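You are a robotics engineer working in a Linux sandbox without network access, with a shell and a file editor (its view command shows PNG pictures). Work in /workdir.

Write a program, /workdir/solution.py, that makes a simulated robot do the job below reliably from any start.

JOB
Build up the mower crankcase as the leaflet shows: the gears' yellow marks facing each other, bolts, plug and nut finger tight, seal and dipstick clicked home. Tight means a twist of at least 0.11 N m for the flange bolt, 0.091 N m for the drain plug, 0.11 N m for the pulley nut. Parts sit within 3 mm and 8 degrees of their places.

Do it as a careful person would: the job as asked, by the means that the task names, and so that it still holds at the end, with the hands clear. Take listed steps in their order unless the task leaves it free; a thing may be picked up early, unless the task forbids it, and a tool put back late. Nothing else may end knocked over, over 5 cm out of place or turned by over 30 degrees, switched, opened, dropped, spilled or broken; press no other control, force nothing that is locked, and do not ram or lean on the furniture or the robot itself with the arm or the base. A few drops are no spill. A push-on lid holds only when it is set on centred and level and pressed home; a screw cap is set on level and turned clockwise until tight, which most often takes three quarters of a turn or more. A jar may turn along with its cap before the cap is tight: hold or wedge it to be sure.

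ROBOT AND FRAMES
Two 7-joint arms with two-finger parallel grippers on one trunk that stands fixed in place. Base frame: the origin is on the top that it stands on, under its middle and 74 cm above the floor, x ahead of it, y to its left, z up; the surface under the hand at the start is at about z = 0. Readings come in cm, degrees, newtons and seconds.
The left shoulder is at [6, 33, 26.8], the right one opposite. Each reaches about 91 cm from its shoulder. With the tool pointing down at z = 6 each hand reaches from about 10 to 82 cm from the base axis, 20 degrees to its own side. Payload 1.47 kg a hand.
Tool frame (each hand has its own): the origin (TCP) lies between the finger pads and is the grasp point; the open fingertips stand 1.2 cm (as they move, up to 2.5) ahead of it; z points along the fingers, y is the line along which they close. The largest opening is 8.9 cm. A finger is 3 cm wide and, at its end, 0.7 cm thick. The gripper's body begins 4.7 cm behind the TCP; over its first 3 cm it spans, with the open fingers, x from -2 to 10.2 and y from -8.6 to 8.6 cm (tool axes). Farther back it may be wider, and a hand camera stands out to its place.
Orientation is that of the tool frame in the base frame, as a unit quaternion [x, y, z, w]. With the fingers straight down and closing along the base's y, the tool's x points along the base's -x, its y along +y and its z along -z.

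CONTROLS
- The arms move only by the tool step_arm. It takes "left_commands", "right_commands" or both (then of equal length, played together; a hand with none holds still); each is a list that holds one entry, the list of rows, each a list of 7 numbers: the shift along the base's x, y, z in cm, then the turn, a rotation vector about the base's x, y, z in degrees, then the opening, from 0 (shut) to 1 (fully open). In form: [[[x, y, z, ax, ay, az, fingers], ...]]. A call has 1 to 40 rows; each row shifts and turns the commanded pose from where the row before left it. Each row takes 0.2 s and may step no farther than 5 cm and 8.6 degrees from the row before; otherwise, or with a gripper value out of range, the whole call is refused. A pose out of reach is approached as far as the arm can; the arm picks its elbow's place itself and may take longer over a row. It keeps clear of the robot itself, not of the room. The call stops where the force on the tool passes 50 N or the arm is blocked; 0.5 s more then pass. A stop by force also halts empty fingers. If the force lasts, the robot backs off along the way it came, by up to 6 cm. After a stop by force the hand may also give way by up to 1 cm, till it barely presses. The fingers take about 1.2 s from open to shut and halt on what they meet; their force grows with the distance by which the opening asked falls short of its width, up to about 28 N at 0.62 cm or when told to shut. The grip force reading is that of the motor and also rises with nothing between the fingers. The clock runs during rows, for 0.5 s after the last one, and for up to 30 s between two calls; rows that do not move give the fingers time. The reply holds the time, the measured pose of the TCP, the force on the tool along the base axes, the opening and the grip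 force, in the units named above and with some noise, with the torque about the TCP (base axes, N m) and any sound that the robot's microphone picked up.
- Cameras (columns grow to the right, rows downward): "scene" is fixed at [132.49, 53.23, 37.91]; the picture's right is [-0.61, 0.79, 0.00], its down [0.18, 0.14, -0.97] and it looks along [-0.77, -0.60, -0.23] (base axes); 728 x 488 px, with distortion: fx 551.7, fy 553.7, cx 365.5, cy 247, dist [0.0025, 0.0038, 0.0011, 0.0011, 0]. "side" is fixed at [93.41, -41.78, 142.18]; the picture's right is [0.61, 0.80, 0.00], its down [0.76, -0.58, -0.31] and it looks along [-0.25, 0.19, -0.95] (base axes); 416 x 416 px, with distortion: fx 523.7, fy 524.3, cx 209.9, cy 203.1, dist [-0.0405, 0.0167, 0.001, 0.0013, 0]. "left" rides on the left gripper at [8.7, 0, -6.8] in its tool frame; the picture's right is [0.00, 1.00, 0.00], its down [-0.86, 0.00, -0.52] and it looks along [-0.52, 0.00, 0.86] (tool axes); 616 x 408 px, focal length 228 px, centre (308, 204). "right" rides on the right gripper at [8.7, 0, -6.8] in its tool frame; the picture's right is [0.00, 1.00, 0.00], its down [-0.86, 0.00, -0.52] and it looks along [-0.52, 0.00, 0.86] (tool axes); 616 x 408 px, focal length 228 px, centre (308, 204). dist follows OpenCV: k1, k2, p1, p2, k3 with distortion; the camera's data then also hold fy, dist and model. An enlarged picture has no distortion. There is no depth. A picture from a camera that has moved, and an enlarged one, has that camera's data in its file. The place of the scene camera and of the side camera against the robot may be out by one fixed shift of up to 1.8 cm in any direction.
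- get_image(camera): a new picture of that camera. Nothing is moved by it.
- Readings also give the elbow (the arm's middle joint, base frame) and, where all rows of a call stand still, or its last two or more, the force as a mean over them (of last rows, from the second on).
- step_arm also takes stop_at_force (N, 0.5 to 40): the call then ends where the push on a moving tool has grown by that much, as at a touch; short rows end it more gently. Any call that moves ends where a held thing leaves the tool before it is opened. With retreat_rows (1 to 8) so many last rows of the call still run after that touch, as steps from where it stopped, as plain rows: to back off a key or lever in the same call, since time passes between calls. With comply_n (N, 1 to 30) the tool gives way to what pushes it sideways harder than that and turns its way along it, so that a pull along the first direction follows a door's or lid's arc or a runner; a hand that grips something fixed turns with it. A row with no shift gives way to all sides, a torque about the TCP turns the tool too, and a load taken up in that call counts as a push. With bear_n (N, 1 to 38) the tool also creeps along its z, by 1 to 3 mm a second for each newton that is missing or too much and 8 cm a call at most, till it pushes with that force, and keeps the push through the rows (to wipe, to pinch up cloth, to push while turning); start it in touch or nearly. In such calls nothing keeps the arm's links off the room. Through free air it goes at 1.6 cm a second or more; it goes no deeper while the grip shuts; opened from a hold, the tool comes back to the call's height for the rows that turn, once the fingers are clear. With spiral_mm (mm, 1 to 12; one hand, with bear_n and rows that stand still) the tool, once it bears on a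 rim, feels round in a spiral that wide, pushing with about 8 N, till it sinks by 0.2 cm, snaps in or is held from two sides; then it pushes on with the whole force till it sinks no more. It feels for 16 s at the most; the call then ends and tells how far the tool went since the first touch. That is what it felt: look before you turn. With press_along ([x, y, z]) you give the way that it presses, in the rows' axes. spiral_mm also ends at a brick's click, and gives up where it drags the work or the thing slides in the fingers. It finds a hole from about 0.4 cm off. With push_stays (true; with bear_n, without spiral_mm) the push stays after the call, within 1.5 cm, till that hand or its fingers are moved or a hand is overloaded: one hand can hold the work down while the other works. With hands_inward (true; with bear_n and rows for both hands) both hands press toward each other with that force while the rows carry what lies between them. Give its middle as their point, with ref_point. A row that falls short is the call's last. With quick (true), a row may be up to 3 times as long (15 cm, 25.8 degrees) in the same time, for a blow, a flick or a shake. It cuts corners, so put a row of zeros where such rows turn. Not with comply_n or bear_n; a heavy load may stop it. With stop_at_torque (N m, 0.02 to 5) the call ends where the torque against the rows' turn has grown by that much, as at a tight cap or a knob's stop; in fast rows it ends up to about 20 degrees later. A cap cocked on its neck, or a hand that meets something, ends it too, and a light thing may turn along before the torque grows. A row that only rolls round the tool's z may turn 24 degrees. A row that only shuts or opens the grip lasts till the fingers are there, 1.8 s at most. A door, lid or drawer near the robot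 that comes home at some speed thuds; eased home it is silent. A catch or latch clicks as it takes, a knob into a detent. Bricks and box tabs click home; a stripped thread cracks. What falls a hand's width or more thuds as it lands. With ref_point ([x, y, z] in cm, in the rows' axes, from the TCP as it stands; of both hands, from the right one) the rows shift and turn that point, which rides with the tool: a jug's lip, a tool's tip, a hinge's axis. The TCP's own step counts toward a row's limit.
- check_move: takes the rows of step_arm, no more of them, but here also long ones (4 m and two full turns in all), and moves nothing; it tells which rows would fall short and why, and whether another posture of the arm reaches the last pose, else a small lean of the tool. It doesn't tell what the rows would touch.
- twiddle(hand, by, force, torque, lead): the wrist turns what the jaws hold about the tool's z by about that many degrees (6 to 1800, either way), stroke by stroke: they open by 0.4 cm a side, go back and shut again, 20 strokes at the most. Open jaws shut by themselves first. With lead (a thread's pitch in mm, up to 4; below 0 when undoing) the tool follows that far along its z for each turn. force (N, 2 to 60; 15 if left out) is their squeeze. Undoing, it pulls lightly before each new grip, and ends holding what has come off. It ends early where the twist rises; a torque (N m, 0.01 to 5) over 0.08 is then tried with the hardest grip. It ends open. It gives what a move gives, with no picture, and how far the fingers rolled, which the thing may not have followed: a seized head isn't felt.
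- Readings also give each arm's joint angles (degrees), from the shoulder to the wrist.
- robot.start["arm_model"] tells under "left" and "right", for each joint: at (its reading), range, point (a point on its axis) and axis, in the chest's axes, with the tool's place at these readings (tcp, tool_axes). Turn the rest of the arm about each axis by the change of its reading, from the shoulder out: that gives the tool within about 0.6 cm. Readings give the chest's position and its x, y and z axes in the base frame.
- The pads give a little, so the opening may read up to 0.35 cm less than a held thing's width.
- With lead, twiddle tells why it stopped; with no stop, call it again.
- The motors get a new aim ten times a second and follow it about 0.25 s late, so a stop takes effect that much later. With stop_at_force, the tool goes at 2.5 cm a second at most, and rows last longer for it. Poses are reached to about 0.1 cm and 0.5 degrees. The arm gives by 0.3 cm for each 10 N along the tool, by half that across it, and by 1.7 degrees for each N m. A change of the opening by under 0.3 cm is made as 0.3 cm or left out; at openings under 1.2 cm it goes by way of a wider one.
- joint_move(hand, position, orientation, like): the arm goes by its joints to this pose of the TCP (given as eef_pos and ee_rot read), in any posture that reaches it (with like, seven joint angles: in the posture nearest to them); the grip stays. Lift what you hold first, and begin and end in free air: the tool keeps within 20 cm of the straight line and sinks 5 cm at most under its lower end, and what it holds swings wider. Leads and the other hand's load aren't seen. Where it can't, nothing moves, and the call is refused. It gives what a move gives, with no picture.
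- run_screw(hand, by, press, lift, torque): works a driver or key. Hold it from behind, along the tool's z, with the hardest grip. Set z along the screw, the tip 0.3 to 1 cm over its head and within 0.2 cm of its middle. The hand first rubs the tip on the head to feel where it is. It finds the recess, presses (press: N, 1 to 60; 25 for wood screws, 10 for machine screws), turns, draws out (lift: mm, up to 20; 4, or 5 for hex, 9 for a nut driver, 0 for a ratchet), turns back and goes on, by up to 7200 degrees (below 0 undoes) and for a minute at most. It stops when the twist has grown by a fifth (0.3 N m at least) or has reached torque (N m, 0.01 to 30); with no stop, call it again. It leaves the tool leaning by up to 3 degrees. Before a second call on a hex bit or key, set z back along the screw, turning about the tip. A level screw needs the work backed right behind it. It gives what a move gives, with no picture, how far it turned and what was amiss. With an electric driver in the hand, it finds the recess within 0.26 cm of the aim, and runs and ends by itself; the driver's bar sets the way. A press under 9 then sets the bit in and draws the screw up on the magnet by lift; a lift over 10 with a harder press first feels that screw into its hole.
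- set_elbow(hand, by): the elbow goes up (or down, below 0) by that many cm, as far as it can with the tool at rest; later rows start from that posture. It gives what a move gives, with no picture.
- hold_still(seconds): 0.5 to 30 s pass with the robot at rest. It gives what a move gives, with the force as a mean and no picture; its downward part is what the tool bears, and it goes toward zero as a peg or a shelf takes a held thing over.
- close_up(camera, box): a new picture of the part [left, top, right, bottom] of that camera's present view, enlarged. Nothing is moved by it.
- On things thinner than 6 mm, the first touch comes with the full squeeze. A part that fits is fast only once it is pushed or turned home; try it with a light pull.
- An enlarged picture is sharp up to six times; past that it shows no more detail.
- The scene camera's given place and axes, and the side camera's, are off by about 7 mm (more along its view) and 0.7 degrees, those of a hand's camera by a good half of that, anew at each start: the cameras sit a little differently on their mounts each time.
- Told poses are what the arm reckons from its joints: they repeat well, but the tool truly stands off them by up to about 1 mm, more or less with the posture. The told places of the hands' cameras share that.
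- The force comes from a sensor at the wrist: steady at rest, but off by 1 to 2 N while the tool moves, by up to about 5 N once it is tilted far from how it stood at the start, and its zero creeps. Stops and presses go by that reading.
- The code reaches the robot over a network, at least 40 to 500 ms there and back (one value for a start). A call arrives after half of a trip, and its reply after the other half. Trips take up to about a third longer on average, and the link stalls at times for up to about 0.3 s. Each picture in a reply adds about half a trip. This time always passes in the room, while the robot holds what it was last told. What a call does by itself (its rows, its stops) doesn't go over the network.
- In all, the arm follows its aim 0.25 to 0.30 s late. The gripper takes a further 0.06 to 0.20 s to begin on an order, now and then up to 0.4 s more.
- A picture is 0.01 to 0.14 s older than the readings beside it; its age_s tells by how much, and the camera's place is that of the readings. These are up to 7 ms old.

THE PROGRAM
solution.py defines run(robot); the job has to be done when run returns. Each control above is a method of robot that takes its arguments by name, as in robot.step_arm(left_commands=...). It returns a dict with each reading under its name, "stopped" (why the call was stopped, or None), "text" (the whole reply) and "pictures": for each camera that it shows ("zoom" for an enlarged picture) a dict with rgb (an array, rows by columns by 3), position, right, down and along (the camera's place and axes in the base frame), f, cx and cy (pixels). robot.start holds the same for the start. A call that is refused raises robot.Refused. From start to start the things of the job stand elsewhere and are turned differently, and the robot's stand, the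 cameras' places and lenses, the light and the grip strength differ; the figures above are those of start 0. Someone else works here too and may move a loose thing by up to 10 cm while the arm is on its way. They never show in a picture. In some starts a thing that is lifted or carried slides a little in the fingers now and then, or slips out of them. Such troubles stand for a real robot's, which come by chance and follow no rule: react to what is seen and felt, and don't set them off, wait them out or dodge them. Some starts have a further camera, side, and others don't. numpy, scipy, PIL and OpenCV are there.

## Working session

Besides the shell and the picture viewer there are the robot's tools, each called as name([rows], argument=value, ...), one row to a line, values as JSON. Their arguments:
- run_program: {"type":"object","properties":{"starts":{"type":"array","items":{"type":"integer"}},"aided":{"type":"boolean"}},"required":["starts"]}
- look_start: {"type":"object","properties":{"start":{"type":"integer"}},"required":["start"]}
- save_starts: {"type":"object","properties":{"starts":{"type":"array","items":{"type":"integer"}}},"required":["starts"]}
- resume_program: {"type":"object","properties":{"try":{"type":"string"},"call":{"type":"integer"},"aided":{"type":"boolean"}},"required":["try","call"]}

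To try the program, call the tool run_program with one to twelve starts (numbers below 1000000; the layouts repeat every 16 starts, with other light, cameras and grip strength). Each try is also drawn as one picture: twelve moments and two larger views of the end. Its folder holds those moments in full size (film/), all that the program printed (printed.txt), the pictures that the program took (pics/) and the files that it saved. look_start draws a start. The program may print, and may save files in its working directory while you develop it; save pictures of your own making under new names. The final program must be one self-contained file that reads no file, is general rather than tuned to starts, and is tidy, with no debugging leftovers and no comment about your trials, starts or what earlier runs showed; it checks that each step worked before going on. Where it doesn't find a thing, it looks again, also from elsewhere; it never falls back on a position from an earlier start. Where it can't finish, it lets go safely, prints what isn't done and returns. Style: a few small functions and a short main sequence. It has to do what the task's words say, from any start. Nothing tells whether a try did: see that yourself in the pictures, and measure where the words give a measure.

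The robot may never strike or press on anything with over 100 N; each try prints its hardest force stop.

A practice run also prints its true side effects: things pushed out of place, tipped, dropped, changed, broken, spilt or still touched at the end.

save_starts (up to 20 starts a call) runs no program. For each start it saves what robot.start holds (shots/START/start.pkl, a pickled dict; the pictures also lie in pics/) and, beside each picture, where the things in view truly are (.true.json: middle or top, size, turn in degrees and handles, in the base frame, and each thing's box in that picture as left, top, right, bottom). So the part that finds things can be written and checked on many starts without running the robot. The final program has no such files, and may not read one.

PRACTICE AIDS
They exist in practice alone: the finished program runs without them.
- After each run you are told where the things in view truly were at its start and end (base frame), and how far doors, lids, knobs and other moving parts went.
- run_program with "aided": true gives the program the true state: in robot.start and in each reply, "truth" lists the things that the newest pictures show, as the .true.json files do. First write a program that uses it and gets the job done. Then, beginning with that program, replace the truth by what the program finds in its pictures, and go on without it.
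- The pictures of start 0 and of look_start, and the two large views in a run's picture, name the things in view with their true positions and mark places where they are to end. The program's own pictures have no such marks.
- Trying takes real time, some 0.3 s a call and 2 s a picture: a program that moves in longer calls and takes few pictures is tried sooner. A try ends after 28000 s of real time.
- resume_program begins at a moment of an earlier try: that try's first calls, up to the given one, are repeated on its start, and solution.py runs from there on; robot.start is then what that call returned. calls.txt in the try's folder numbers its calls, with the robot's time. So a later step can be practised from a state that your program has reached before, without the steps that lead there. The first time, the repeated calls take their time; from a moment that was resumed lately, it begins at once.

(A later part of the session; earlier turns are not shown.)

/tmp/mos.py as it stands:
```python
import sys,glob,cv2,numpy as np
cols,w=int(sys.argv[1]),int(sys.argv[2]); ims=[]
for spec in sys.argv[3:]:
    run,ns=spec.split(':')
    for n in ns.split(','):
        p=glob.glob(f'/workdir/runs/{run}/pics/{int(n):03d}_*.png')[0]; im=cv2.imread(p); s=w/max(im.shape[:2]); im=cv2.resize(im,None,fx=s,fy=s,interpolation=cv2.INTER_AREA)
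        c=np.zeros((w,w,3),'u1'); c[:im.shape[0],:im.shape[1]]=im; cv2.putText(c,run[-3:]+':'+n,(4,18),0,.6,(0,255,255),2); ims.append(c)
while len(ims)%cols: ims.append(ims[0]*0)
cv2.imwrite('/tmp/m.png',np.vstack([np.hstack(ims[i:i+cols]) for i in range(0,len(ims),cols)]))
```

View /tmp/m.png

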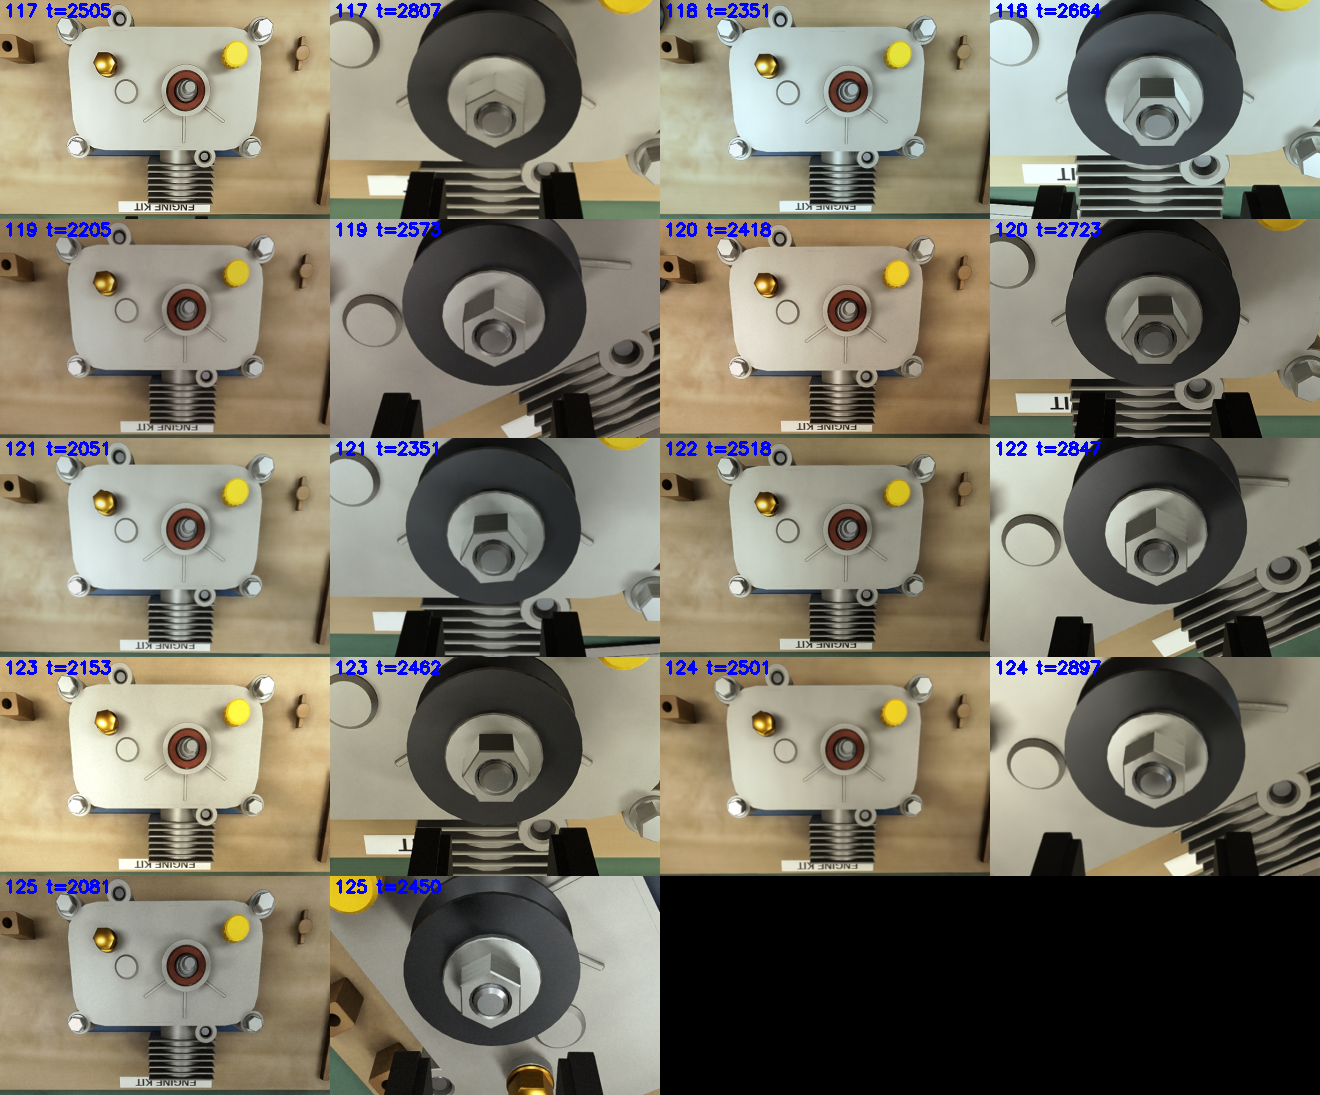

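View /workdir/runs/044_start129/film.png

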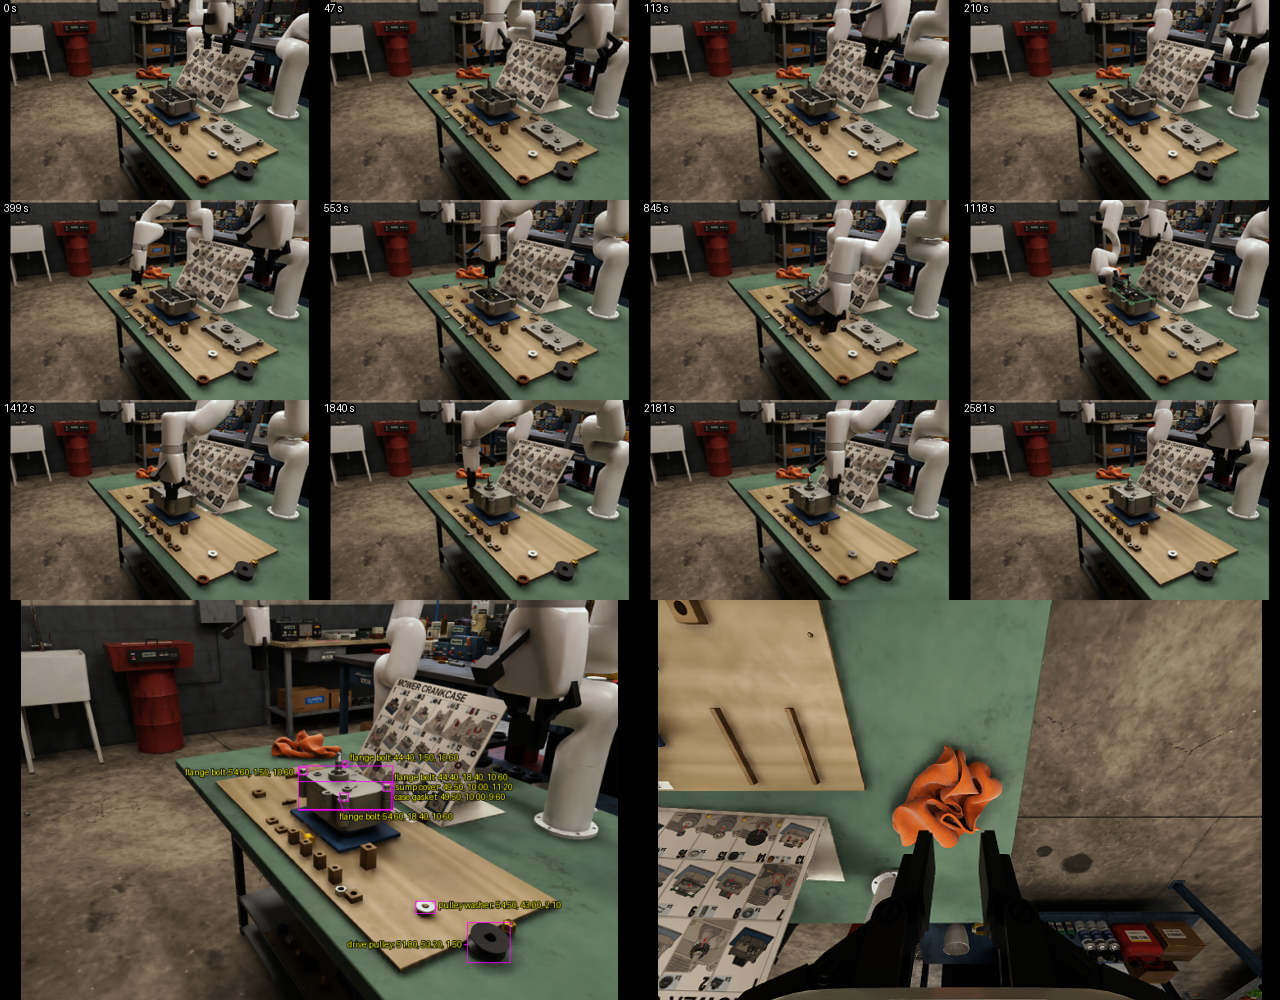

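```bash
cd /workdir && cmp solution.py /tmp/final_044.py && echo same && python3 -m py_compile solution.py && echo compiles; timeout 30 python3 /tmp/mos.py 3 450 044_start129:1408,1411,1415,1418,1422,1425; d=$(ls -d */044_start129 044_start129 2>/dev/null | head -1); echo $d; tail -15 $d/printed.txt
```

```text
same
compiles
runs/044_start129
the seal slipped out of the fingers; trying again
the fingers have no room at the seal; trying again
the fingers have no room at the seal; trying again
the fingers have no room at the seal; trying again
the fingers have no room at the seal; trying again
the fingers have no room at the seal; trying again
the fingers have no room at the seal; trying again
the fingers have no room at the seal; trying again
the fingers have no room at the seal; trying again
the fingers have no room at the seal; trying again
the fingers have no room at the seal; trying again
the fingers have no room at the seal; trying again
the fingers have no room at the seal; trying again
the fingers have no room at the seal; trying again
Stopped: the seal could not be built in. Not done: seal, dipstick, drain plug, pulley, pulley washer, nut
```

View /tmp/m.png

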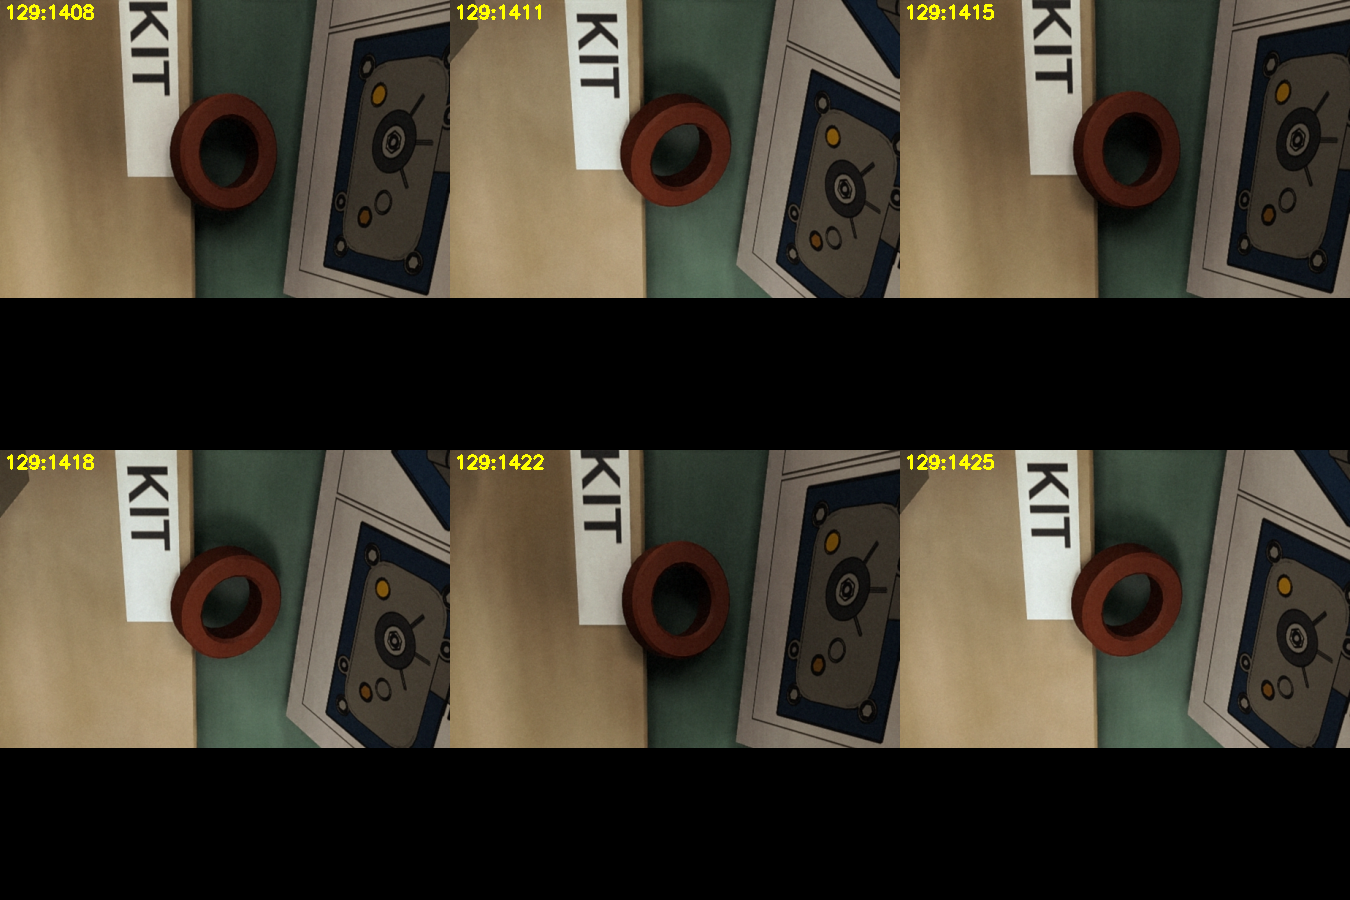

